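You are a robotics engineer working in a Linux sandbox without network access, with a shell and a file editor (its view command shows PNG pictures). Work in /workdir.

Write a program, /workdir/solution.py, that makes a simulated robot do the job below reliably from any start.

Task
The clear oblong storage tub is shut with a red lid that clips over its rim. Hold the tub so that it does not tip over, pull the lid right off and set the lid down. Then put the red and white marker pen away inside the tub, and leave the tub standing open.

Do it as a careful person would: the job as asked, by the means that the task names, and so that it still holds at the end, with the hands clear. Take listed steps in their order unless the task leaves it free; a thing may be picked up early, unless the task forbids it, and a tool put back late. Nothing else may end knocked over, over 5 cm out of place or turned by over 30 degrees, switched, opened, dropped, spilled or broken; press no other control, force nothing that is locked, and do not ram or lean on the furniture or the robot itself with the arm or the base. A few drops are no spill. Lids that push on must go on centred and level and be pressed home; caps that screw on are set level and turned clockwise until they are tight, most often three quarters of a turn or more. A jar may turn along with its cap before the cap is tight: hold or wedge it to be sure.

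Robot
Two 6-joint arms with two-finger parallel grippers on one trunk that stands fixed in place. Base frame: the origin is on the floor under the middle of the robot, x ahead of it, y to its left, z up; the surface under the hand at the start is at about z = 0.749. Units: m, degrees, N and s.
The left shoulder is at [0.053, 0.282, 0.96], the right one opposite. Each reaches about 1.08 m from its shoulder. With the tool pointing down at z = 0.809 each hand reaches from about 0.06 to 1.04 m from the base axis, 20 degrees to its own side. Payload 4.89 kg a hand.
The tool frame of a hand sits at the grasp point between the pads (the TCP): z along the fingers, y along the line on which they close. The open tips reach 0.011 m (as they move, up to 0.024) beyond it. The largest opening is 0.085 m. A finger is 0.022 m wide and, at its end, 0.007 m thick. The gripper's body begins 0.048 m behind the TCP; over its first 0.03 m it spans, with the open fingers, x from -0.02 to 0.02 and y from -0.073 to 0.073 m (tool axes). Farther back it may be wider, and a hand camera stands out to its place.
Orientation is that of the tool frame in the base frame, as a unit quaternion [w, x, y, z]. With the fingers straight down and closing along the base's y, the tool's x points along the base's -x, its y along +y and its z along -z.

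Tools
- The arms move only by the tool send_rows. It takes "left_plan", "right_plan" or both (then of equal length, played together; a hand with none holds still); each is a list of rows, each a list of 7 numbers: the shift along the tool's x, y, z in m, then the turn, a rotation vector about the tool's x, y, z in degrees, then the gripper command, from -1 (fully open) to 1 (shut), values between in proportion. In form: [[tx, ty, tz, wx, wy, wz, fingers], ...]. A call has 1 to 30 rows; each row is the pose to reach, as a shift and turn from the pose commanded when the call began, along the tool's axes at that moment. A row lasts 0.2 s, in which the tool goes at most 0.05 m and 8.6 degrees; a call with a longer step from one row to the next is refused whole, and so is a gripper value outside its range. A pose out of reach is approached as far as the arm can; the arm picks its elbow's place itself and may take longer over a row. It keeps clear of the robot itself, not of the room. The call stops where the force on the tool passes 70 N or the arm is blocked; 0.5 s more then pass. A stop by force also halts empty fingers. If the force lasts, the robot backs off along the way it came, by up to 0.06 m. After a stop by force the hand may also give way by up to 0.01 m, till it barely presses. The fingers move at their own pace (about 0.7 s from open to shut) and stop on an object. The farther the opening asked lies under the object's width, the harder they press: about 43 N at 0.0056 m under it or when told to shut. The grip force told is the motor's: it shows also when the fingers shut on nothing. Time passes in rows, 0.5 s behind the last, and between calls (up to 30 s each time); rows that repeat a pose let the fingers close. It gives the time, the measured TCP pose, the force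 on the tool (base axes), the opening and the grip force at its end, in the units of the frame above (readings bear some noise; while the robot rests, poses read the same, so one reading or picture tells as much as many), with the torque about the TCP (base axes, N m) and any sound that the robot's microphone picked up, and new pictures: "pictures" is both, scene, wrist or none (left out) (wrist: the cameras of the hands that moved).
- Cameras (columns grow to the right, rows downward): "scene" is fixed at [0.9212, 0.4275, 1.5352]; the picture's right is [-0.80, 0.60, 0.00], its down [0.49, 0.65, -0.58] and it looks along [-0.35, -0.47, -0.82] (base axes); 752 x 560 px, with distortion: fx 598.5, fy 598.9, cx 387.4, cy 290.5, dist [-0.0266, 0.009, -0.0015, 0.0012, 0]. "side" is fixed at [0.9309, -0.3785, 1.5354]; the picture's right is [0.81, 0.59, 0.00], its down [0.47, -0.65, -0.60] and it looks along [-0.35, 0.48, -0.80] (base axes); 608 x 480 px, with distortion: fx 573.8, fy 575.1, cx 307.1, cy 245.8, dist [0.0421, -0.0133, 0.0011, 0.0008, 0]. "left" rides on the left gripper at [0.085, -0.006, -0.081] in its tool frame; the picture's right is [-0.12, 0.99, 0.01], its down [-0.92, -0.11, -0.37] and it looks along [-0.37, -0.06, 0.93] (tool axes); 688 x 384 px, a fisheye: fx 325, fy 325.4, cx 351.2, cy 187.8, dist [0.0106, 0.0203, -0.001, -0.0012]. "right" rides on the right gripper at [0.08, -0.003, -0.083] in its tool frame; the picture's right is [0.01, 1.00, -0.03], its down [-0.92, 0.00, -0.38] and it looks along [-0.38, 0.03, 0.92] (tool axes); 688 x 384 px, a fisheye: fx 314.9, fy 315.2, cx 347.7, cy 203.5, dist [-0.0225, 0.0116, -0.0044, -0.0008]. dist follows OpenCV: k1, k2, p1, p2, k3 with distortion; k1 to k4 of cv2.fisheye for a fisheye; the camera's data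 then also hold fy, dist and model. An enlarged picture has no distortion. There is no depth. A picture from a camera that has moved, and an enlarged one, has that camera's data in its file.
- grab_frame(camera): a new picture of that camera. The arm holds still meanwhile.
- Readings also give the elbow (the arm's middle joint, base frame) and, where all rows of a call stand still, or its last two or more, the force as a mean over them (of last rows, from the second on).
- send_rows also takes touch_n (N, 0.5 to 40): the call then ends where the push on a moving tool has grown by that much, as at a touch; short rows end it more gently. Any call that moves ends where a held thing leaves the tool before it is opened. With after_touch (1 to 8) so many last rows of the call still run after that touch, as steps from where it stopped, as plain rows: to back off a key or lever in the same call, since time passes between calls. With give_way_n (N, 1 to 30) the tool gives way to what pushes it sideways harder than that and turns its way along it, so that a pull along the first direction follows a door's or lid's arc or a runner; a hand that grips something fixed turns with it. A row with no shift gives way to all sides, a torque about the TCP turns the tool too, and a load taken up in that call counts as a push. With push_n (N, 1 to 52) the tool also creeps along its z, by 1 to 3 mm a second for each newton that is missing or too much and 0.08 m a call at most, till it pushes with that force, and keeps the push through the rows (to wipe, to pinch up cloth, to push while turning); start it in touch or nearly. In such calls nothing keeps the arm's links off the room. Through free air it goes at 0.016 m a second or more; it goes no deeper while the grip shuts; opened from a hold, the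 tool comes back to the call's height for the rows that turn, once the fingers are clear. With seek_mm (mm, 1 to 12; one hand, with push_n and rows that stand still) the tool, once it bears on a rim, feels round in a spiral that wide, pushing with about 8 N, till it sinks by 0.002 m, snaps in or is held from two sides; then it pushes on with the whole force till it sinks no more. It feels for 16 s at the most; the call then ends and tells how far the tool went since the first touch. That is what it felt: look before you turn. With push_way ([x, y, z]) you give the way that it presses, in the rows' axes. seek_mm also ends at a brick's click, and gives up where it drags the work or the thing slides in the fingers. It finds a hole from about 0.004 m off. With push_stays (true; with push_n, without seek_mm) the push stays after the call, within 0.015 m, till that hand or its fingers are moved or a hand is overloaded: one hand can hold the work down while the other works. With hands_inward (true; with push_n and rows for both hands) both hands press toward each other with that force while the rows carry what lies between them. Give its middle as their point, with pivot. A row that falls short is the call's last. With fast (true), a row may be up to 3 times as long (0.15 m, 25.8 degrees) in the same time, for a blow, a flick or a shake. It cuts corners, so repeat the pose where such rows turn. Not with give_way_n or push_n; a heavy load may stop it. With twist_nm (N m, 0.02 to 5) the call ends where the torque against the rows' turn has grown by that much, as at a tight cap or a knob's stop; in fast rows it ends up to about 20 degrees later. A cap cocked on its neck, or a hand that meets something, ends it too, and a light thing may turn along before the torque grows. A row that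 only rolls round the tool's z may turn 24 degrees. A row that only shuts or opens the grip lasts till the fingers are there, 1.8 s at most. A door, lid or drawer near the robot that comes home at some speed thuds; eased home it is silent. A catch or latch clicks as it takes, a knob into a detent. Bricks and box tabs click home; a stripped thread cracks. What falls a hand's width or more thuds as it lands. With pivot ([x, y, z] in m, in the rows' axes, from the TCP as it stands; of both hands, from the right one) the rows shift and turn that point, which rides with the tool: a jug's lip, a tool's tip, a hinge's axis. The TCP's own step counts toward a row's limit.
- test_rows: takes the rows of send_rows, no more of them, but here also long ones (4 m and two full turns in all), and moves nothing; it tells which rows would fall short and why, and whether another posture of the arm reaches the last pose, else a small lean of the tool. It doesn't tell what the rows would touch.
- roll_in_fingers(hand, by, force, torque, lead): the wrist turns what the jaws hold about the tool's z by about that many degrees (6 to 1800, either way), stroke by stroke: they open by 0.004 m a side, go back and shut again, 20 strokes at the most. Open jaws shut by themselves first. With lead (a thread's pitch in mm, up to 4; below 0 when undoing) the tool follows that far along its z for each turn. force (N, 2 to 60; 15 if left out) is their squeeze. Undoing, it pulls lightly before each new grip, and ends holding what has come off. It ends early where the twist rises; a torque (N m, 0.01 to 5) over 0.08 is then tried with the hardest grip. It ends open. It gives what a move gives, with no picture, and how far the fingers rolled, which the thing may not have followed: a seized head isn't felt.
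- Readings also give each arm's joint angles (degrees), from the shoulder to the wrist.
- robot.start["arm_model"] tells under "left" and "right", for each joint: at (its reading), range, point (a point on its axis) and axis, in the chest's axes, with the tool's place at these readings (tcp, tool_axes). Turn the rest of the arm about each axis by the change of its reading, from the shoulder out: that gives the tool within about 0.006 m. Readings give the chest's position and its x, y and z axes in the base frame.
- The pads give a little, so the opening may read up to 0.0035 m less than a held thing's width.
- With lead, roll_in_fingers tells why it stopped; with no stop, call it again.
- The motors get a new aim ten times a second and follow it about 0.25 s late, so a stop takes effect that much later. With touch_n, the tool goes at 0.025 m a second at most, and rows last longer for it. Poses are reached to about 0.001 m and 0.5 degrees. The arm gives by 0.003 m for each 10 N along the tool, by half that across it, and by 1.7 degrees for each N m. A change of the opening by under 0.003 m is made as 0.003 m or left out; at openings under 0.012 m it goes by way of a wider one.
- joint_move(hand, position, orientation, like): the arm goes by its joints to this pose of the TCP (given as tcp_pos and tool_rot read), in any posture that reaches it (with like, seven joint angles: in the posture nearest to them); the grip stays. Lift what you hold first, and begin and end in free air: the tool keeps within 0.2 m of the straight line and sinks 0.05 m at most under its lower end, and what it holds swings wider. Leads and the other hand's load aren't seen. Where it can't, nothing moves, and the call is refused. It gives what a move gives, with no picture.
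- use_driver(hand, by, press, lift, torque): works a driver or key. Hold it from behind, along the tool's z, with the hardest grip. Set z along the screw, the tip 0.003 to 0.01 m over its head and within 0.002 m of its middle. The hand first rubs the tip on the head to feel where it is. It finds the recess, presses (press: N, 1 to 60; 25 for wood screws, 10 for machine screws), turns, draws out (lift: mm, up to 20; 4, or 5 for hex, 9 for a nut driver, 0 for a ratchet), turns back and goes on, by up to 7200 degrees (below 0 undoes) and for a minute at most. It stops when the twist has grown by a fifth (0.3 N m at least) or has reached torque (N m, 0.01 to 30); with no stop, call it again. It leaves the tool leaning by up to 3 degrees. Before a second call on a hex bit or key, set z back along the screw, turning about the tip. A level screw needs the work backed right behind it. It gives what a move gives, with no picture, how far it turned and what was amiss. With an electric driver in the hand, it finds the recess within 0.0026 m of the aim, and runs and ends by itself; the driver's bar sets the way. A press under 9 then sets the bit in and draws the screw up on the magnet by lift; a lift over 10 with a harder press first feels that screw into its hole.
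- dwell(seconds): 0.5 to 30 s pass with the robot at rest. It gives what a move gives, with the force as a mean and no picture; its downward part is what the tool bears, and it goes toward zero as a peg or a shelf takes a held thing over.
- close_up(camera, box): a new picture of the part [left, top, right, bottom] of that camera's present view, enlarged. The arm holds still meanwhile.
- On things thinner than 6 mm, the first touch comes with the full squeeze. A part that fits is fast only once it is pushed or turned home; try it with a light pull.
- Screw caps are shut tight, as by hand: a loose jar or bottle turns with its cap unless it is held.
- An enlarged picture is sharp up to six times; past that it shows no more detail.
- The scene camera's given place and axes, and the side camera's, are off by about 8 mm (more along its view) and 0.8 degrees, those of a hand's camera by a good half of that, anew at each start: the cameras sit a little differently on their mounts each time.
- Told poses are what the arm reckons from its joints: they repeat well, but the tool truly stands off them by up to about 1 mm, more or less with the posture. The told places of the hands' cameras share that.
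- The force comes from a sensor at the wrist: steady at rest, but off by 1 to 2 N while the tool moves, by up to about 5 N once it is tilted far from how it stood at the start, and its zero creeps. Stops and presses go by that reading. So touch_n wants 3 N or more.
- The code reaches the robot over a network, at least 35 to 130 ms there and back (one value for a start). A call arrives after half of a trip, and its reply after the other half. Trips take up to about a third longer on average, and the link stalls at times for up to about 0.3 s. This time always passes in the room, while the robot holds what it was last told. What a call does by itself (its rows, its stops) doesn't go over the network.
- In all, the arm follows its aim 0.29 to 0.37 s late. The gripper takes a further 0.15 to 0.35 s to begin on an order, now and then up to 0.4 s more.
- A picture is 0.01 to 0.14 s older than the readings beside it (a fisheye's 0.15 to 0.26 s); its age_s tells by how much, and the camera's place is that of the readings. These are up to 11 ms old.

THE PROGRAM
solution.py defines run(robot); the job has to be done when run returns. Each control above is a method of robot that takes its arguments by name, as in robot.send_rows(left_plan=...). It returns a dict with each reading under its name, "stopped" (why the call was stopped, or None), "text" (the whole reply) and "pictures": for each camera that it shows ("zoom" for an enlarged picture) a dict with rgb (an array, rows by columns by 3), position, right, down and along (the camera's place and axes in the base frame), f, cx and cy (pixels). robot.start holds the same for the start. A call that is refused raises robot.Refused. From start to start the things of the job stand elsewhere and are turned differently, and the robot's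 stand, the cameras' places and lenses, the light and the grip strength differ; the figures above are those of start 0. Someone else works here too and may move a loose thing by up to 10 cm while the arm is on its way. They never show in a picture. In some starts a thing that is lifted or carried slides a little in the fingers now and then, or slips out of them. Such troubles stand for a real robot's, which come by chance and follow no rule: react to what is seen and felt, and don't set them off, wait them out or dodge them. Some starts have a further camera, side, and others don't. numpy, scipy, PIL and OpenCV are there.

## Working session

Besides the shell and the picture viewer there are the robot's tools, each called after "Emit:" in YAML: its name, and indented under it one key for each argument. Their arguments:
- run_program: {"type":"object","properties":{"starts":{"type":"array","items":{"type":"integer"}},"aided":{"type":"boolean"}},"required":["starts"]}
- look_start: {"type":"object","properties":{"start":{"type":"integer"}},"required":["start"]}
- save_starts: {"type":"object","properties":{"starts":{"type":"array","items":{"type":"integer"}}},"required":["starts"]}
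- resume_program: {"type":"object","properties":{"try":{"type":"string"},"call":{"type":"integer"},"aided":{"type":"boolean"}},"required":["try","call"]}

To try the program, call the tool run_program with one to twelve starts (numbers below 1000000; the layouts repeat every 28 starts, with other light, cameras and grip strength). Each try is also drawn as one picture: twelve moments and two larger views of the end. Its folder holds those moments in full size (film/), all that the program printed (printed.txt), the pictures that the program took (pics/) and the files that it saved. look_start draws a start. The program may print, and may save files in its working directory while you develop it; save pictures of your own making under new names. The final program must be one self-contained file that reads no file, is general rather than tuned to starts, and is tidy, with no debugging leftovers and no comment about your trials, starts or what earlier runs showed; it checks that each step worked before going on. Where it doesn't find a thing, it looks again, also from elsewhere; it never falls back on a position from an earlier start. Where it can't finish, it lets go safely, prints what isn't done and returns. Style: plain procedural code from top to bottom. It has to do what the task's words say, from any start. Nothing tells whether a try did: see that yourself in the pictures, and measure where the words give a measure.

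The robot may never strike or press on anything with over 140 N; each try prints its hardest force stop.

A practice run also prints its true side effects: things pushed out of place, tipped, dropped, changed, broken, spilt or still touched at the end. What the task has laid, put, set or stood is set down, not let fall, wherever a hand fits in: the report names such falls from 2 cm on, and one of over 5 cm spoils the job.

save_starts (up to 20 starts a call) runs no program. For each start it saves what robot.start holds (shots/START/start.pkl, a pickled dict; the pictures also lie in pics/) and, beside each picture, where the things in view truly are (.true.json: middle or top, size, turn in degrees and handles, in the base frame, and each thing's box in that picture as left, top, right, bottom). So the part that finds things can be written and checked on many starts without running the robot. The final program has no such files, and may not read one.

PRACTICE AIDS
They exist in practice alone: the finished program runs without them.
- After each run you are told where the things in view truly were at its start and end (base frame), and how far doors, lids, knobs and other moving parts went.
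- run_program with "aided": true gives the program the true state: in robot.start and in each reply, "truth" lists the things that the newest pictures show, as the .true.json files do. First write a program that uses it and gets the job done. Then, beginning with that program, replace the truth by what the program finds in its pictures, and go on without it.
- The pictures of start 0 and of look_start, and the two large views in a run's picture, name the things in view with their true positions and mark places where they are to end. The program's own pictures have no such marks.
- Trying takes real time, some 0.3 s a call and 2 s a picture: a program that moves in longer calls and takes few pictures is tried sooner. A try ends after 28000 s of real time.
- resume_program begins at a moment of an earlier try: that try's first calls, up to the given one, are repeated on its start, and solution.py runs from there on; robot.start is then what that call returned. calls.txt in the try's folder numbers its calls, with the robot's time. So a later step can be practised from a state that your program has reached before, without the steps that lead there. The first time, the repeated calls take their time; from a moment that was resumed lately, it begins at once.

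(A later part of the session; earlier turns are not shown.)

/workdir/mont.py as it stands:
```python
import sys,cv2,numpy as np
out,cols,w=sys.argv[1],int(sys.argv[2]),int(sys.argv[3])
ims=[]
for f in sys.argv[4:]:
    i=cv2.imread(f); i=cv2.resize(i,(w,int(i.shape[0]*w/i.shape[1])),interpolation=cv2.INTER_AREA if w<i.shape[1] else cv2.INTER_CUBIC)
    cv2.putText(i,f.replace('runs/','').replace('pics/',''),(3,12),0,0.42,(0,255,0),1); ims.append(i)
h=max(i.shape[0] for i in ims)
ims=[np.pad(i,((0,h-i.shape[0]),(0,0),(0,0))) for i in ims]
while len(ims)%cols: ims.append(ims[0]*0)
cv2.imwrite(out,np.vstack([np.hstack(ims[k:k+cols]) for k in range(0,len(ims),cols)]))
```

View /workdir/runs/027_start17/film.png

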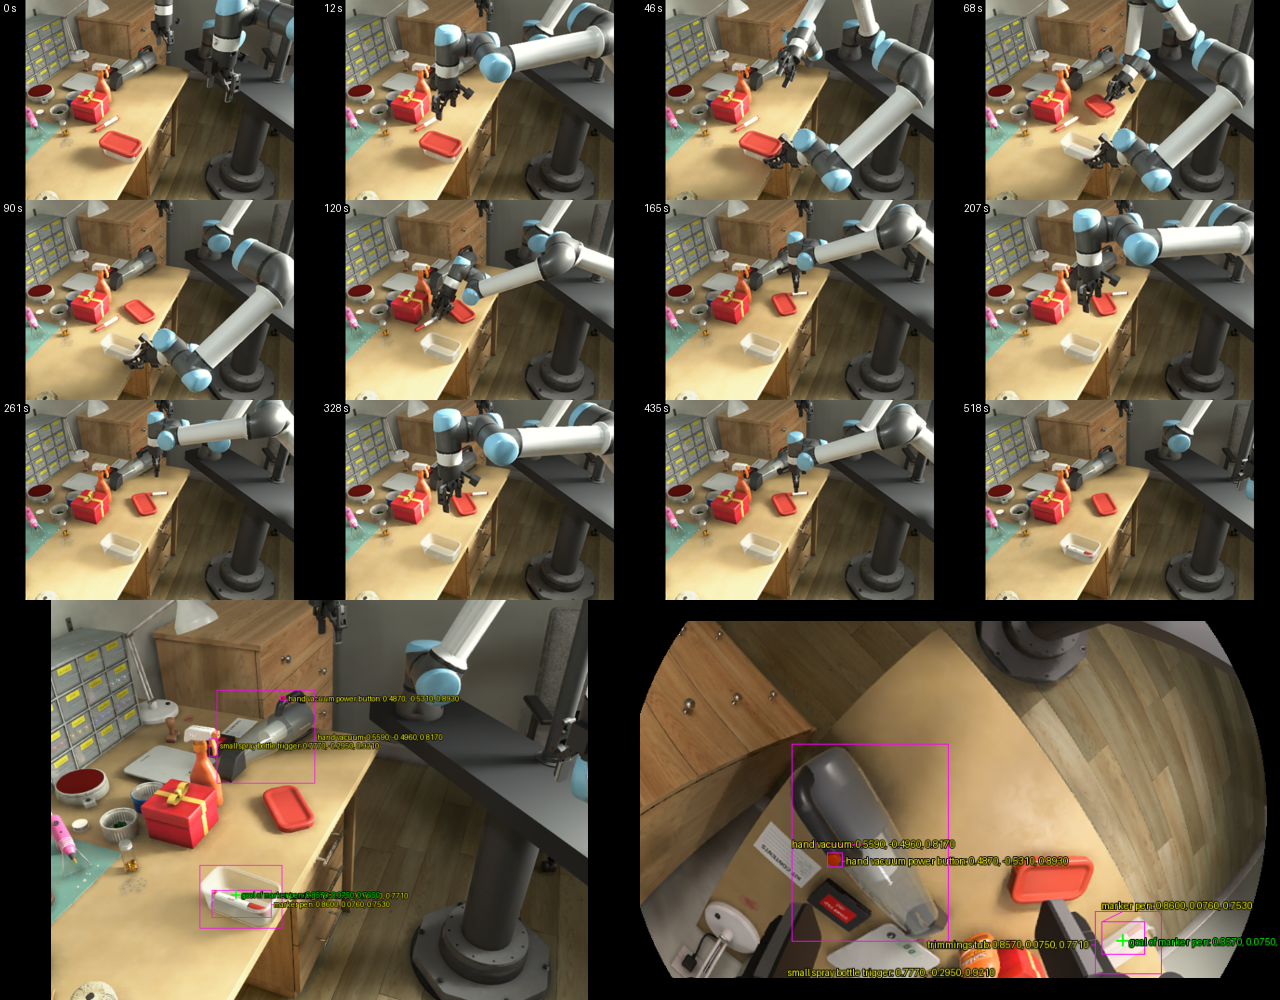

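```bash
cd /workdir && cat src/h_pinch.py src/z_dev.py; cat sh.sh ev.sh pen.sh
```

```text
# ---------------------------------------------------------------- working from above

def view_from_above(job, place, turn):
    facing = heading(bearing(job.table.edge[:3, 0]) + turn)
    return look_down(job, job.holder, on_table(job, place, 0), 0.42, facing)


def locate_tub(job):
    """Measure where the open tub stands."""
    for turn, reach in (0, 0.12), (50, 0.12), (-50, 0.12), (25, 0.35), (-25, 0.35):
        _, tub = sight(view_from_above(job, job.tub[:3, 3], turn), "tub", job.tub[:3, 3], reach)
        if tub is not None and depth_of(job, tub[:3, 3]) > 0.02:
            job.tub = facing_away(job, tub)
            return
    raise Setback("the open tub was not seen standing on the table")


def locate(job, thing, pose):
    """Measure the place, height and slope of lid or pen from two sides, searching for it if it has gone."""
    lowest, reach, rolls, free = {"pen": (PEN_RADIUS, 0.25, [0], (0, 1, 2, 4, 5)),
                                  "lid": (LID_FLAPS, 0.12, [0, 70, -70], range(6))}[thing]
    for turn in (0, 40, -40, 20):
        views = [view_from_above(job, pose[:3, 3], turn + aside) for aside in (45, -45)]
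        guesses = [guess for view, rise in product(views, (0, 0.03, 0.06))
                   for _, guess in spot(view, thing, on_table(job, pose[:3, 3], lowest + rise), reach)]
        fits = [fit(views, thing, stepped(guess, np.array([0, 0, 0, roll, 0, 0])), free)
                for guess, roll in product(guesses, rolls)]
        for fitted, _, share in sorted(fits, key=itemgetter(2), reverse=True):
            if share > 0.55 and -0.005 < fitted[2, 3] - job.tub[2, 3] < TUB_HEIGHT + 0.03:
                return fitted
        if turn:
            pose = search(job, thing, job.tub[2, 3] + lowest, [job.holder])
    raise Setback(f"the {thing} was not seen clearly")


def over_open_table(job, pose):
    """A pose shifted square to the table's edge till it is over the open strip along that edge."""
    return shifted(pose, (OPEN_DEPTH - depth_of(job, pose[:3, 3])) * job.table.edge[:3, 0])


def pinch_way(job, bar, end, pitch, roll, shift):
    """The way to pinch a bar (the pen or a rim) with the fingertips: over open table, just above it, and at it.

    The camera points to one end. The hand leans along and across the bar, and grips it off its middle by the shift.
    """
    centre, along = to_base(bar, shift * AHEAD), end * level(bar[:3, 0])
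    grip = aimed(centre + 0.015 * UP, -UP, along)
    grip = turned(turned(grip, centre, np.cross(UP, along), pitch), centre, along, roll)
    grip = shifted(grip, -(np.abs(np.sin(np.radians([pitch, roll]))) @ [0.011, 0.02]) * grip[:3, 2])
    hover = shifted(grip, 0.03 * grip[:3, 2] / grip[2, 2])
    return [over_open_table(job, shifted(hover, 0.09 * UP)), hover, grip]


def plain_pinches(job):
    """The holder's pinches, as hand, end, pitch, roll and shift, that also fit into the tub."""
    return list(product([job.holder], (1, -1), range(-20, 21, 5), range(-10, 11, 5), [0]))


def plan_pinch(job, bar, others=(), obstacles=()):
    """The pinch with most room and least lean: a plain one, unless one of the others leaves clearly more room."""
    def cost(hand, end, pitch, roll, shift):
        lean = 0.00015 * abs(pitch) + 0.0003 * abs(roll) + 0.06 * abs(shift)
        return lean + 0.006 * ((hand, end, pitch, roll, shift) not in plain) + 0.002 * (hand != job.holder)

    plain = plain_pinches(job)
    return best_choice([*plain, *others], cost,
                       lambda hand, *pinch: clearance(job, hand, pinch_way(job, bar, *pinch), *obstacles),
                       "reach down to a loose thing")


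def hover_over(job, hand, way):
    swing_to(job, hand, way[0])
    job.jaws[hand] = AJAR
    travel(job, hand, way[1], stride=0.015)


def reach_down(job, hand, way):
    """Feel the way down to a pinch. Tells whether the fingers got deep enough."""
    move(job, hand, *way[1:], stride=0.003, touch_n=4)
    return gap(tool_pose(job, hand), way[-1])[0] < 0.012


def rise_open(job, hand):
    """Take a hand up, out from under any overhang, and open it so that its camera has a free view."""
    here = tool_pose(job, hand)
    height = here[2, 3] - job.tub[2, 3]
    safe = TUB_HEIGHT + 0.04 if beyond(job.tub, TUB_HALF, here[:3, 3]) < 0.08 else 0.06
    move(job, hand, shifted(here, max(safe - height, 0) * UP),
         over_open_table(job, shifted(here, (0.15 - height) * UP)), stride=0.015)
    set_jaws(job, hand, FULLY_OPEN)


def skimming(job, poses, in_hand, half):
    """A way that keeps a carried thing low, so that it cannot fall far, and lifts it only near the tub."""
    way = []
    for pose in filled_in(poses, 0.014, 7.5):
        rim = footprint(pose @ in_hand, half)
        height = np.interp(beyond(job.tub, TUB_HALF, rim).min(), [0.03, 0.07], [TUB_HEIGHT + 0.032, 0.045])
        way.append(shifted(pose, (job.tub[2, 3] + height - rim[:, 2].min()) * UP))
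    return way


def move_lid(job):
    """Pinch the loose lid by the long rim that is higher, or else farther from the tub, and lay it on bare table."""
    def handiness(point):
        return to_base(job.lid, point)[2] + 0.2 * beyond(job.tub, TUB_HALF, to_base(job.lid, point))

    to_rim = max(([0, side * (LID_HALF[1] - LID_RIM / 2), LID_HEIGHT - 0.002] for side in (1, -1)), key=handiness)
    rim = aimed(to_base(job.lid, to_rim), UP, job.lid[:3, 0])
    hand, *pinch = plan_pinch(job, rim)
    way = pinch_way(job, rim, *pinch)
    hover_over(job, hand, way)
    if reach_down(job, hand, way):
        set_jaws(job, hand, 0)
    if holds(job, hand):
        grip = tool_pose(job, hand)
        in_hand = np.linalg.inv(grip) @ shifted(rim, -rim[:3, :3] @ to_rim)

        def laying(lid):
            lid = lid if lid[:3, 0] @ rim[:3, 0] > 0 else turned(lid, lid[:3, 3], UP, 180)
            return shifted(lid @ np.linalg.inv(in_hand), -0.01 * UP)

        down = laying(plan_lid_spot(job, lambda lid: clearance(job, hand, [grip, laying(lid)])))
        if move(job, hand, *skimming(job, [grip, down], np.linalg.inv(grip) @ job.lid, LID_HALF), stride=0.016):
            move(job, hand, down, stride=0.003, touch_n=4)
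        job.lid = tool_pose(job, hand) @ in_hand
        set_jaws(job, hand, AJAR)
    rise_open(job, hand)


def settle_lid(job):
    """See to it that the lid rests on the table alone."""
    for _ in range(TRIES):
        job.lid = locate(job, "lid", job.lid)
        rim = footprint(job.lid, LID_HALF)
        flat, on_edge = rim[:, 2].max() < job.tub[2, 3] + LID_FLAPS + 0.009, abs(job.lid[2, 2]) < 0.15
        if flat or (on_edge and beyond(job.tub, TUB_HALF, rim).min() > 0.005):
            return
        move_lid(job)
    raise Setback("the lid does not lie flat on the table")




# ---- development tracing
import pickle as _pk, sys as _sys
np.set_printoptions(precision=4,suppress=True,linewidth=200)
_LOG=[]; _TR={}; _F=open('trace.txt','w'); _print=print
def _tr(*a): _print(*a,file=_F,flush=True)
def _p(pose): return 'None' if pose is None else f'{pose[:3,3].round(4)} yaw {bearing(pose[:3,0]):.1f} pitch {np.degrees(np.arcsin(pose[2,0])):.1f}'
def _t(thing):
    t=_TR.get({'lid':'lid','tub':'trimmings tub','pen':'marker pen'}[thing]); return '' if t is None else f"| true {t['centre']} {t['yaw']} tilt {t['tilt']} z {t['foot_top_z']}"
_DROPS=[]
def _drop(robot,who,kw):
    key=[k for k in kw if k.endswith('_plan')]
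    if not(_DROPS and key and who.endswith(_DROPS[0][0]) and 'touch_n' not in kw and kw[key[0]][0][6]==1): return
    key=key[0]; rows=kw[key]; k=_DROPS[0][1]
    if k>len(rows) and len(rows)==30: _DROPS[0][1]-=30; return
    if k<0 and len(rows)==30: return
    _DROPS.pop(0); k=max(1,min(k,len(rows)) if k>0 else len(rows)+k); text=''
    if 'pen' in who: robot.send_rows(**{key:[r[:6]+[1 if i<k-1 else 0] for i,r in enumerate(rows[:k+2])]})
    else:
        text=robot.send_rows(**{key:rows[:k]})['text']; robot.send_rows(**{key:[[0,0,0,0,0,0,0]]*2+[[0,0,-0.04,0,0,0,0]]*4})
    r=robot.send_rows(**{key:[[0,0,0,0,0,0,1]]*4}); r['stopped']='DEV DROP'; r['text']+=text; return r
class _Bot:
    def __init__(s,r): s.r=r; s.start=r.start; s.Refused=r.Refused; s.n=0; s.last=r.start
    def __getattr__(s,name):
        def call(**kw):
            s.n+=1; f=_sys._getframe(1); names=[]
            while f and f.f_code.co_name not in('run','<module>'):
                if f.f_code.co_name[0] not in '<_': names.append(f.f_code.co_name)
                f=f.f_back
            who='/'.join(names[::-1])
            r=_drop(s.r,who,kw) or getattr(s.r,name)(**kw)
            for t in r.get('truth',[]): _TR[t['name']]=t
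            if name=='grab_frame':
                _LOG.append((s.n,who,kw['camera'],{k:v for k,v in r['pictures'][kw['camera']].items() if k!='rgb'},r.get('truth'),_JOB[0].mounts[kw['camera']].copy(),{h:tool_pose(_JOB[0],h) for h in HANDS})); _tr(s.n,who,kw['camera'])
            elif name!='dwell':
                h=kw.get('hand') or ('left' if 'left_plan' in kw else 'right')
                ex=[l[:160] for l in r['text'].split('\n') if l.strip() and not l.startswith(('left','right','chest','t:','truth'))]
                _tr(s.n,who,h[0],'t',r['t'],r[h+'_tcp_pos'],'F',r[h+'_force'],'w',r[h+'_width'],'STOP '+str(r['stopped']) if r['stopped'] else '',ex or '')
            return r
        return call
_fit,_sight,_best,_run,_begin,_chart=fit,sight,best_choice,run,begin,chart_table
_JOB=[]
def begin(robot):
    _JOB.append(_begin(robot)); return _JOB[0]
def fit(views,thing,pose,*a):
    r=_fit(views,thing,pose,*a)
    if _sys._getframe(1).f_code.co_name not in('sight',): _tr('     fit',thing,len(views),_p(r[0]),'share %.2f'%r[2],'' if r[1] is None else r[1],_t(thing))
    return r
def sight(view,thing,*a):
    r=_sight(view,thing,*a); _tr('     sight',thing,'%.2f'%r[0],_p(r[1]),_t(thing)); return r
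def best_choice(choices,cost,room,what):
    import time; t=time.process_time(); r=_best(choices,cost,room,what); _tr('     CHOICE',what,[x if isinstance(x,str) else round(float(x),3) for x in r],'room %.3f'%room(*r),'%.1fs'%(time.process_time()-t)); return r
def chart_table(views,tub,pen):
    tb=_chart(views,tub,pen); g=table_grid(tub[:3,3],0.7)
    im=np.uint8(np.nan_to_num(read_pixels(views[-1].colour,project(views[-1],g))))[:,:,::-1].copy()
    m=tb.from_any<0; im[m]=im[m]//2+np.uint8([100,0,0]); im[np.abs(to_own(tb.edge,g)[...,0])<0.002]=(0,255,0)
    cv2.imwrite('chart.png',im); _tr('     edge',_p(tb.edge),'tub depth',to_own(tb.edge,tub[:3,3])[0].round(3)); return tb
def run(robot):
    _DROPS[:]=_PLAN(np.random.default_rng(int(robot.start['pictures']['scene']['rgb'].sum()))); _tr('DROPS',_DROPS)
    try: _run(_Bot(robot))
    finally: _pk.dump(_LOG,open('log.pkl','wb'))
_close,_locate=lined_up,locate
def lined_up(*a):
    r=_close(*a); _tr('     close',_p(r),_t('pen')); return r
def locate(job,thing,pose):
    r=_locate(job,thing,pose); _tr('     LOCATED',thing,_p(r),'tilt %.0f'%np.degrees(np.arccos(r[2,2])),_t(thing)); return r
# usage: sh.sh run start [from-pattern]
grep -v "sight\|take_view\|view_from_above\|   fit " /workdir/runs/$1_start$2/trace.txt | grep -A300 "${3:-DROPS}" | sed 's/stow_pen\///; s/set_lid_down\///; s/ F \[[^]]*\]//; s/ t [0-9.]* / /; s/STOP stopped in row \([0-9]*\) ([a-z]* hand): the force on the tool changed.*/TOUCH \1/' | cut -c1-165
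r=$1; shift
for n in "$@"; do echo == $n; grep "DEV DROP\|left the tool\|LOCATED\|move_lid/set_jaws\|push_tub/move\|pinch_pen/set_jaws\|let_pen_go.*STOP\|CHOICE set\|CHOICE fetch" runs/${r}_start$n/trace.txt | sed 's/stow_pen\///; s/advance_pen\///; s/set_lid_down\///; s/ F \[[^]]*\]//; s/ t [0-9.]* / /; s/STOP stopped in row \([0-9]*\) ([a-z]* hand): the force on the tool changed.*/TOUCH \1/; s/LOCATED \(...\) .*| true/\1/' | cut -c1-115 | head -30; done
r=$1; shift
for n in "$@"; do echo == $n; grep "DEV \|CHOICE reach down\|CHOICE fetch\|fit pen 1\|stow_pen.*STOP\|pinch_pen/set_jaws\|thud" runs/${r}_start$n/trace.txt | sed 's/stow_pen\///; s/advance_pen\///; s/ F \[[^]]*\]//; s/STOP stopped in row \([0-9]*\) ([a-z]* hand): the force on the tool changed.*/TOUCH \1/; s/tilt.* z \[.*//; s/reach down to a loose thing//' | cut -c1-130; done
```

```bash
cd /workdir && ls runs/027_start17/pics | grep png | tr '\n' ' '; cat src/d_find.py
```

```text
000_left.png 000_right.png 000_scene.png 000_side.png 001_scene.png 002_scene.png 008_left.png 012_left.png 015_left.png 021_left.png 023_left.png 026_left.png 031_right.png 041_scene.png 042_side.png 055_right.png 065_left.png 069_left.png 072_left.png 077_left.png 080_left.png 093_left.png 096_left.png 100_left.png 105_left.png 107_left.png 113_left.png 116_left.png 120_left.png 125_left.png 127_left.png 133_left.png 136_left.png 139_left.png 144_left.png 146_left.png 152_left.png 155_left.png 158_left.png 163_left.png 165_left.png 171_left.png 174_left.png 178_left.png 182_left.png 184_left.png 190_left.png 193_left.png 196_left.png 201_left.png 203_left.png 209_left.png 212_left.png 215_left.png 219_left.png 222_left.png 227_left.png 230_left.png 233_left.png 238_left.png 240_left.png 245_left.png 249_left.png 252_left.png 256_left.png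 258_left.png 264_left.png 267_left.png 270_left.png 275_left.png 277_left.png 282_left.png 285_left.png 288_left.png 293_left.png 295_left.png 300_left.png 309_left.png 312_left.png 315_left.png # ---------------------------------------------------------------- finding things

# Points whose hull is each thing's shape, and level rings just outside, just inside and well inside it.
BODIES = {
    "lid": np.vstack([rounded_oblong(LID_HALF, LID_CORNER, z, inset)
                      for z, inset in [(0, 0), (0.0148, 0), (LID_HEIGHT, 0.003)]]),
    "tub": np.vstack([rounded_oblong(TUB_HALF, TUB_CORNER, z, inset)
                      for z, inset in [(0, 0.016), (0.0585, 0), (TUB_HEIGHT, 0.002)]]),
    "pen": np.vstack([np.roll(radius * heading(np.arange(0, 360, 15)), 1, 1) + [x, 0, 0]
                      for x, radius in [(-PEN_HALF[0], 0.0083), (0.062, PEN_RADIUS), (PEN_HALF[0], 0.005)]])}
RINGS = {thing: np.array([spaced(rounded_oblong(half, corner, z, inset), 40) for inset in insets])
         for thing, half, corner, z, insets in [("lid", LID_HALF, LID_CORNER, 0.01, (-0.016, 0.006, 0.024)),
                                                ("tub", TUB_HALF, TUB_CORNER, TUB_HEIGHT, (-0.008, 0.003, 0.003)),
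                                                ("pen", PEN_HALF, 0.008, 0, (-0.009, 0.005, 0.007))]}


def is_red(thing, points):
    """Which points of a thing are red; the others are pale."""
    if thing == "pen":
        return (points[:, 0] < PEN_BARREL[0]) | (points[:, 0] > PEN_BARREL[1])
    return np.full(len(points), thing == "lid")


def table_grid(centre, reach):
    """A level square grid of points round a centre."""
    marks = np.arange(-reach, reach, CELL)
    return centre + np.stack([*np.meshgrid(marks, marks, indexing="ij"), np.zeros((len(marks),) * 2)], -1)


def spot(view, thing, centre, reach):
    """The few level poses near a centre, and at its height, where the view looks most like the thing.

    Each comes after a likeness: about 1 where red parts are redder and pale parts paler than what lies round them.
    """
    rings, margin = RINGS[thing], int(0.12 / CELL)
    grid = table_grid(centre + rings[0, 0] * UP, reach + margin * CELL)
    pixels, size = project(view, grid), len(grid) - 2 * margin
    red, pale, grey = (read_pixels(image, pixels) / 0.1 for image in (view.red, view.pale, view.grey - 0.6))
    shade = np.maximum(red, 0.3)
    poses = [aimed(np.zeros(3), UP, heading(angle)) for angle in range(0, 360 if thing == "pen" else 180, 6)]
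    likeness = []
    for pose in poses:
        votes = {}
        for red_here, probes in zip(is_red(thing, rings[1]), to_base(pose, rings).swapaxes(0, 1)):
            out, rim, mid = (np.s_[i:i + size, j:j + size] for i, j, _ in np.rint(probes / CELL).astype(int) + margin)
            if red_here:
                contrast = np.minimum(red[rim], red[mid]) - shade[out]
            else:
                contrast = np.minimum(pale[rim] - pale[out], grey[mid])
            votes.setdefault(red_here, []).append(np.minimum(np.fmax(contrast, -0.5), 1))
        likeness.append(np.min([sum(part) / len(part) for part in votes.values()], axis=0))
    best, best_turn = np.max(likeness, axis=0), np.argmax(likeness, axis=0)
    places, found = grid[margin:-margin, margin:-margin] - rings[0, 0] * UP, []
    for _ in range(4):
        peak = np.unravel_index(best.argmax(), best.shape)
        found.append((best[peak], shifted(poses[best_turn[peak]], places[peak])))
        best[np.linalg.norm(places - places[peak], axis=-1) < 0.05] = -1
    return [(score, pose) for score, pose in found if score > 0.2]


def outline(view, thing, pose, span):
    """Points of a thing's silhouette, their outward normals, and where the picture has that edge."""
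    body = BODIES[thing]
    gaze = aimed(view.pose[:3, 3], unit(pose[:3, 3] - view.pose[:3, 3]), view.pose[:3, 0])
    rays = to_own(gaze, to_base(pose, body))
    points = spaced(body[cv2.convexHull(np.float32(rays[:, :2] / rays[:, 2:]), returnPoints=False)[:, 0]], 120)
    pixels = project(view, to_base(pose, points))
    along = unit(np.roll(pixels, -1, 0) - np.roll(pixels, 1, 0))
    normals = np.column_stack([along[:, 1], -along[:, 0]])
    offsets = np.arange(-span - 2, span + 2.1, 0.5)
    scan = pixels[:, None] + offsets[:, None] * normals[:, None]
    tone = np.where(is_red(thing, points)[:, None], read_pixels(view.red, scan), read_pixels(view.pale, scan))
    colour = read_pixels(view.colour, scan)
    fall = np.nan_to_num(tone[:, :-8] - tone[:, 8:])
    slope = np.nan_to_num(np.linalg.norm(colour[:, 3:-5] - colour[:, 5:-3], axis=-1))
    offsets = offsets[4:-4]
    weight = slope ** 2 * (np.abs(offsets - offsets[fall.argmax(1), None]) <= 2) + 1e-9
    edges = pixels + normals * (weight @ offsets / weight.sum(1))[:, None]
    on_flap = (thing == "lid") & (np.abs(points[:, 0]) > LID_HALF[0] - 0.01) & (np.abs(points[:, 1]) < 0.028)
    keep = (fall.max(1) > 0.04) & ~on_flap
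    in_picture = np.count_nonzero(np.isfinite(tone).all(1) & ~on_flap)
    return points[keep], normals[keep], edges[keep], max(in_picture, len(points) // 2)


def fit(views, thing, pose, free=(0, 1, 5), mount=None):
    """Fit a thing's silhouette to views, changing the listed parts of its pose.

    With a mount error given, the views are of one hand camera and that error is fitted too.
    Returns the pose, the mount error and the share of the outline that fits in the worst view.
    """
    free = list(free)
    mount_spread = np.array([0.004, 0.004, 0.009, 0.45, 0.45, 0.7])
    pose_scale = np.array([0.004] * 3 + [1.0] * 3)[free]

    def unpack(values):
        step = np.zeros(6)
        step[free] = values[6:] * pose_scale
        return stepped(pose, step), None if mount is None else values[:6] * mount_spread

    def misses(values):
        trial, error = unpack(values)
        cameras = [view.pose if error is None else stepped(view.told, error) for view in views]
        return [np.nan_to_num(((project(view, to_base(trial, points), camera) - edges) * normals).sum(1), nan=9.0)
                for view, camera, (points, normals, edges, _) in zip(views, cameras, outlines)]

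    for span in (24, 12, 5, 3)[thing != "lid":]:
        outlines = [outline(view, thing, pose, span) for view in views]
        first = np.r_[np.zeros(6) if mount is None else mount / mount_spread, np.zeros(len(free))]
        values = least_squares(lambda v: np.r_[np.concatenate(misses(v)), v[:6], 0.01 * v[6:]], first,
                               loss="cauchy", f_scale=span / 4, max_nfev=25).x
        share = min(np.count_nonzero(np.abs(miss) < 1.5) / seen[3] for miss, seen in zip(misses(values), outlines))
        pose, mount = unpack(values)
        if mount is not None:
            for view in views:
                view.pose = stepped(view.told, mount)
    return pose, mount, share


def sight(view, thing, centre, reach):
    """The thing's pose near a centre, or None, after a rating up to 1 of how well the view bears it out.

    The thing may be a little nearer or farther than the camera's told place makes it.
    """
    best, eye = (0.57, None), view.pose[:3, 3]
    for (score, guess), free in product(spot(view, thing, centre, reach), [(0, 1, 5), (0, 1, 2, 5)]):
        pose, _, share = fit([view], thing, guess, free)
        ray, slack = pose[:3, 3] - eye, centre[2] - pose[2, 3]
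        rating = share * score ** 0.4 - 4 * abs(slack)
        best = max(best, (rating, shifted(pose, slack * ray / ray[2])), key=itemgetter(0))
    return best


def look(job, thing, centre, reach):
    """The thing's pose from the first camera that shows it well, or None."""
    best = 0.0, None
    for camera in job.all_cameras:
        best = max(best, sight(take_view(job, camera), thing, centre, reach), key=itemgetter(0))
        if best[0] > 0.72:
            break
    return best[1]


def search(job, thing, height, hands):
    """A rough pose of a thing anywhere on the table. The hands look from elsewhere till a camera shows it."""
    centre = np.array([0.65, 0.0, height])
    pose = look(job, thing, centre, 0.8)
    for inward, hand in product((25, 0, 50), hands):
        if pose is not None:
            break
        arm = job.arms[hand]
        outward = heading(inward * np.sign(arm.offset))
        swing_to(job, hand, aimed(arm.base + 0.6 * outward + 0.15 * UP, dipped(outward, 80), -outward))
        pose = look(job, thing, centre, 0.8)
        rest(job, hand)
    if pose is None:
        raise Setback(f"the {thing} was not found")
    return pose
```

```bash
cd /workdir && cat src/a_head.py src/c_cam.py; cat dev.py
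```

```text
"""Open the clear storage tub, set its lid down and put the marker pen inside.

One hand (the holder) grips the tub's body from the end that faces the table's edge. The other
(the opener) clamps a long edge of the lid, peels it off and lays it on bare table. The holder
then lets go, fetches the pen and lowers it into the tub.

Poses are 4 x 4 matrices in the base frame; lengths are in metres and angles in degrees.
"""
from contextlib import suppress
from functools import partial
from itertools import product
from operator import itemgetter
from types import SimpleNamespace

import cv2
import numpy as np
from scipy import ndimage
from scipy.optimize import least_squares
from scipy.spatial.distance import cdist
from scipy.spatial.transform import Rotation

AHEAD, LEFTWARD, UP = np.eye(3)
HANDS = ("left", "right")
ROUGH_TABLE_Z = 0.75
CELL = 0.004            # mesh of the grids laid over the table

# Tub, lid and pen each have x along their length and z up. The tub's origin is the middle of its
# foot, the lid's the middle of its skirt's lower edge, the pen's its middle, with x toward the cap.
TUB_HALF, TUB_HEIGHT, TUB_CORNER = (0.081, 0.045), 0.061, 0.027
LID_HALF, LID_HEIGHT, LID_CORNER = (0.0843, 0.0484), 0.0165, 0.029
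TUB_FLOOR = 0.004       # thickness of the tub's floor
TUB_WAIST = 0.0776      # the opening of jaws that grip the tub's body
TUB_PLAY = 0.023        # fingers in its middle go this far sideways till they meet the wall
LID_SEAT = 0.051        # height of the lid's origin on the shut tub
LID_FLAPS = 0.006       # its end flaps hang this far below the skirt
LID_RIM = 0.012         # width of its raised rim
PEN_HALF, PEN_RADIUS = (0.0675, 0.009), 0.009
PEN_BARREL = (-0.0595, 0.0205)      # its white part, along x

FULLY_OPEN, AJAR = 0.085, 0.036
TIP = 0.0225            # nearly shut fingers reach this far beyond the TCP
# Balls (centre in the tool frame, radius) round the fingers, their knuckles and links, the hand's body and its camera.
FINGER_BALLS = np.array([[0, 0.019, 0.004, 0.012], [0, 0.038, -0.032, 0.013], [0, 0.043, -0.06, 0.017],
                         [0, 0.05, -0.088, 0.017]])
HAND_BALLS = np.vstack([FINGER_BALLS, FINGER_BALLS * [1, -1, 1, 1],
                        [0, 0, -0.11, 0.042], [0, 0, -0.17, 0.042], [0.085, 0, -0.1, 0.03]])
JOINT_RADIUS = 0.06
CLUTTER_HEIGHT = 0.24   # anything big on the table is taken to be this tall
OVERHANG = 0.1          # and to jut out over its foot by this share of the height
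AMPLE_ROOM = 0.02
OPEN_DEPTH = 0.1        # things are carried this far behind the table's edge
TRIES = 5


class Setback(Exception):
    """A step has failed in a way that trying again did not mend."""


# ---------------------------------------------------------------- geometry

def unit(v):
    return v / np.linalg.norm(v, axis=-1, keepdims=True)


def level(v):
    return unit(v * [1.0, 1.0, 0.0])


def heading(angle):
    angle = np.radians(angle)
    return np.stack([np.cos(angle), np.sin(angle), np.zeros_like(angle)], -1)


def bearing(v):
    return np.degrees(np.arctan2(v[1], v[0]))


def dipped(direction, angle):
    """A level direction, tipped downward by the angle."""
    return direction * np.cos(np.radians(angle)) - UP * np.sin(np.radians(angle))


def make_pose(place, axes):
    pose = np.eye(4)
    pose[:3, :3], pose[:3, 3] = axes, place
    return pose


def aimed(place, z, x):
    """The pose at a place with this z axis and its x axis as near to x as may be."""
    y = unit(np.cross(z, x))
    return make_pose(place, np.column_stack([np.cross(y, z), y, z]))


def shifted(pose, by):
    return make_pose(pose[:3, 3] + by, pose[:3, :3])


def turned(pose, pivot, axis, angle):
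    turn = Rotation.from_rotvec(axis * angle, degrees=True).as_matrix()
    return make_pose(pivot + turn @ (pose[:3, 3] - pivot), turn @ pose[:3, :3])


def stepped(pose, step):
    """The pose after a shift (step[:3]) and a turn (step[3:]) in its own axes."""
    return pose @ make_pose(step[:3], Rotation.from_rotvec(step[3:], degrees=True).as_matrix())


def step_between(first, second):
    change = np.linalg.inv(first) @ second
    return np.r_[change[:3, 3], Rotation.from_matrix(change[:3, :3]).as_rotvec(degrees=True)]


def gap(first, second):
    """Distance and angle between two poses."""
    step = step_between(first, second)
    return np.linalg.norm(step[:3]), np.linalg.norm(step[3:])


def filled_in(poses, stride, swing):
    """A way through the poses in even steps of at most this length and angle."""
    way = [poses[0]]
    for first, second in zip(poses, poses[1:]):
        distance, angle = gap(first, second)
        count = int(max(distance / stride, angle / swing)) + 1
        step = step_between(first, second)
        way += [stepped(first, step * (k + 1) / count) for k in range(count)]
    return way


def to_base(pose, points):
    return np.asarray(points) @ pose[:3, :3].T + pose[:3, 3]


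def to_own(pose, points):
    return (np.asarray(points) - pose[:3, 3]) @ pose[:3, :3]


def rounded_oblong(half, corner, z, inset=0.0):
    """The corner points of an oblong with rounded corners, anticlockwise."""
    arcs = []
    for k, (sx, sy) in enumerate([(1, 1), (-1, 1), (-1, -1), (1, -1)]):
        centre = [sx * (half[0] - corner), sy * (half[1] - corner), z]
        arcs.append(centre + (corner - inset) * heading(90 * k + np.linspace(0, 90, 7)))
    return np.vstack(arcs)


def spaced(loop, count):
    """Evenly spaced points on a closed line."""
    loop = np.vstack([loop, loop[:1]])
    run_length = np.r_[0, np.cumsum(np.linalg.norm(np.diff(loop, axis=0), axis=1))]
    marks = np.linspace(0, run_length[-1], count, endpoint=False)
    return np.column_stack([np.interp(marks, run_length, column) for column in loop.T])


def beyond(pose, half, points):
    """How far points lie outside an oblong footprint."""
    return np.linalg.norm(np.maximum(np.abs(to_own(pose, points)[..., :2]) - half, 0), axis=-1)


# ---------------------------------------------------------------- pictures

def make_view(picture, mount=np.zeros(6)):
    """A picture with its camera's pose, corrected by the error of the camera's mount."""
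    colour = cv2.GaussianBlur(np.float32(picture["rgb"]), (0, 0), 0.7)
    r, g, b = np.moveaxis(colour, -1, 0)
    axes = np.column_stack([picture["right"], picture["down"], picture["along"]])
    told = make_pose(picture["position"], axes)
    return SimpleNamespace(lens=picture, told=told, pose=stepped(told, mount), colour=colour,
                           red=(r - g - np.abs(g - b)) / (r + g + b + 30), pale=np.log(colour.min(-1) + 20),
                           grey=(colour.min(-1) + 20) / (colour.max(-1) + 20))


def take_view(job, camera):
    picture = job.robot.grab_frame(camera=camera)["pictures"][camera]
    return make_view(picture, job.mounts.get(camera, np.zeros(6)))


def project(view, points, pose=None):
    """Pixels of points of the base frame; NaN for points outside the lens's field."""
    x, y, z = np.moveaxis(to_own(view.pose if pose is None else pose, points), -1, 0)
    lens = view.lens
    k = lens.get("dist", np.zeros(5))
    radius = np.hypot(x, y) + 1e-12
    angle = np.arctan2(radius, z)
    if lens.get("model") == "fisheye":
        gain = angle * np.polyval([k[3], k[2], k[1], k[0], 1], angle ** 2) / radius
        u, v = x * gain, y * gain
    else:
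        x, y = x / np.maximum(z, 1e-3), y / np.maximum(z, 1e-3)
        square = x * x + y * y
        gain = np.polyval([k[4], k[1], k[0], 1], square)
        u = x * gain + 2 * k[2] * x * y + k[3] * (square + 2 * x * x)
        v = y * gain + 2 * k[3] * x * y + k[2] * (square + 2 * y * y)
    pixels = np.stack([lens["cx"] + lens["f"] * u, lens["cy"] + lens.get("fy", lens["f"]) * v], -1)
    return np.where(angle[..., None] < 1.0, pixels, np.nan)


def read_pixels(image, pixels):
    """The image's values at pixels; NaN outside it."""
    if image.ndim == 3:
        return np.stack([read_pixels(plane, pixels) for plane in np.moveaxis(image, -1, 0)], -1)
    columns, rows = np.moveaxis(np.nan_to_num(pixels, nan=-9.0), -1, 0)
    return ndimage.map_coordinates(image, [rows, columns], order=1, cval=np.nan)


def look_down(job, hand, target, distance, facing):
    """A view of the target from a hand's camera, from as steeply above as the arm can get."""
    arm = job.arms[hand]
    outward = level(target - arm.base)
    in_tool = to_base(job.cameras[hand], [0, 0, distance])
    other = tool_pose(job, HANDS[hand == HANDS[0]])
    for lean in range(0, 50, 5):
        axes = turned(aimed(target, -UP, -facing), target, np.cross(outward, UP), lean)
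        pose = shifted(axes, -axes[:3, :3] @ in_tool)
        if posture(arm, pose) and posture(arm, shifted(pose, 0.02 * outward)) and gap(pose, other)[0] > 0.25:
            with suppress(job.robot.Refused):
                swing_to(job, hand, pose)
                return take_view(job, hand)
    raise Setback(f"the {hand} hand cannot get near enough to look")


import glob,pickle,time,sys,json
exec(''.join(open(f).read() for f in sorted(glob.glob('/workdir/src/[a-y]_*.py'))))
np.set_printoptions(precision=4,suppress=True,linewidth=200)
def logs():
    for f in sorted(glob.glob('/workdir/runs/013*/**/log.pkl',recursive=True)):
        log,st=pickle.load(open(f,'rb')); T={t['name']:t for t in st['truth']}
        yield f.split('/')[3],log,st,T
def tubpose(t): return aimed(np.array([*t['centre'][:2],(t['foot_top_z'][0]+t['centre'][2]-0.0303+t['foot_top_z'][1]-0.0606)/3]),UP,heading(t['yaw']))
def err(a,b):
    s=step_between(a,b if a[:3,0]@b[:3,0]>0 else stepped(b,np.array([0,0,0,0,0,180.]))); return np.r_[s[:3]*1000,s[5]].round(1)
def loadpic(f):
    d=json.load(open(f.replace('.png','.json'))); d={k:(np.array(v) if isinstance(v,list) else v) for k,v in d.items()}
    d['rgb']=cv2.imread(f)[:,:,::-1].copy(); return d
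def ortho(v,pose,hx,hy,res=0.0002,z=0):
    xs,ys=np.arange(-hx,hx,res),np.arange(hy,-hy,-res)
    g=np.stack([*np.meshgrid(xs,ys),np.full((len(ys),len(xs)),z)],-1)
    return np.uint8(np.clip(np.nan_to_num(read_pixels(v.colour,project(v,to_base(pose,g)))),0,255))[:,:,::-1].copy()
def shots(pattern,key=''):
    for d in sorted(glob.glob('/workdir/runs/'+pattern)):
        try: log=pickle.load(open(d+'/log.pkl','rb'))
        except Exception: continue
        files=[f for f in sorted(glob.glob(d+'/pics/*.png')) if '/000_' not in f][-len(log):]
        for (n,who,cam,lens,truth,mount,tools),f0 in zip(log,files):
            if key in who+':'+cam:
                f=[f0]; assert cam in f0
                if f: yield SimpleNamespace(name=f"{d.split('/')[-1]}/{n}",who=who,cam=cam,view=make_view({**lens,'rgb':cv2.imread(f[0])[:,:,::-1].copy()},mount),T={t['name']:t for t in truth or []},tools=tools,file=f[0])
def rebuild(d):
    from tr import truth
    ss=list(shots(d)); n=int(d.split('start')[1])%28; st=pickle.load(open(f'/workdir/shots/{n if n<14 else 0}/start.pkl','rb'))
    top=[s for s in ss if 'view_shut_tub' in s.who][-3:]; strip=[s for s in ss if 'chart_strip' in s.who][0]
    T={k:v for s in ss[:ss.index(strip)+1] for k,v in s.T.items()} if 0 else {k:v for s in [ss[0],ss[1],*top,strip] for k,v in s.T.items()}
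    job=begin(SimpleNamespace(start=st)); job.holder,job.opener,job.side,job.flip='left','right',1,-1
    job.now=dict(st); job.now['left_joint angles']=[0,0,0,0,0,-30,0]
    job.tub=job.home=facing_away(job,tubpose(T['trimmings tub'])); p=T['marker pen']; job.pen=aimed(np.array(p['centre']),UP,heading(p['yaw']))
    job.table=chart_table([s.view for s in top+[strip]],job.tub,job.pen); return job
def pose_at(arm,j):
    side=np.sign(arm.offset); pan,lean,_,bend,q4,q5,q6=j
    ahead=heading(side*pan); across=np.cross(UP,ahead)
    cuff=arm.base+arm.upper*dipped(ahead,lean-90)+arm.fore*dipped(ahead,lean+bend-90)
    link=dipped(ahead,lean+bend-q4)
    z=side*across*np.cos(np.radians(q5))+np.cross(across,link)*np.sin(np.radians(q5))
    return stepped(aimed(cuff+arm.offset*across+arm.link*link+arm.tool*z,z,-link),np.array([0,0,0,0,0,side*q6]))
def bulge(arm,p,f,q,g):
    a,b=posture(arm,p,f).joints,posture(arm,q,g).joints
    assert gap(pose_at(arm,a),p)[1]<0.1 and gap(pose_at(arm,b),q)[0]<1e-3,(gap(pose_at(arm,a),p),gap(pose_at(arm,b),q))
    P=np.array([pose_at(arm,a+(b-a)*t)[:3,3] for t in np.linspace(0,1,21)]); d=P[-1]-P[0]
    t=np.clip((P-P[0])@d/(d@d),0,1)
    return round(float(np.linalg.norm(P-P[0]-t[:,None]*d,axis=1).max()),3),round(float(min(P[0,2],P[-1,2])-P[:,2].min()),3)
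```

```bash
cd /workdir && d=runs/027_start17/pics; python mont.py m0.png 2 688 $d/105_left.png $d/107_left.png $d/125_left.png $d/127_left.png $d/293_left.png $d/295_left.png
```

```text
(no output)
```

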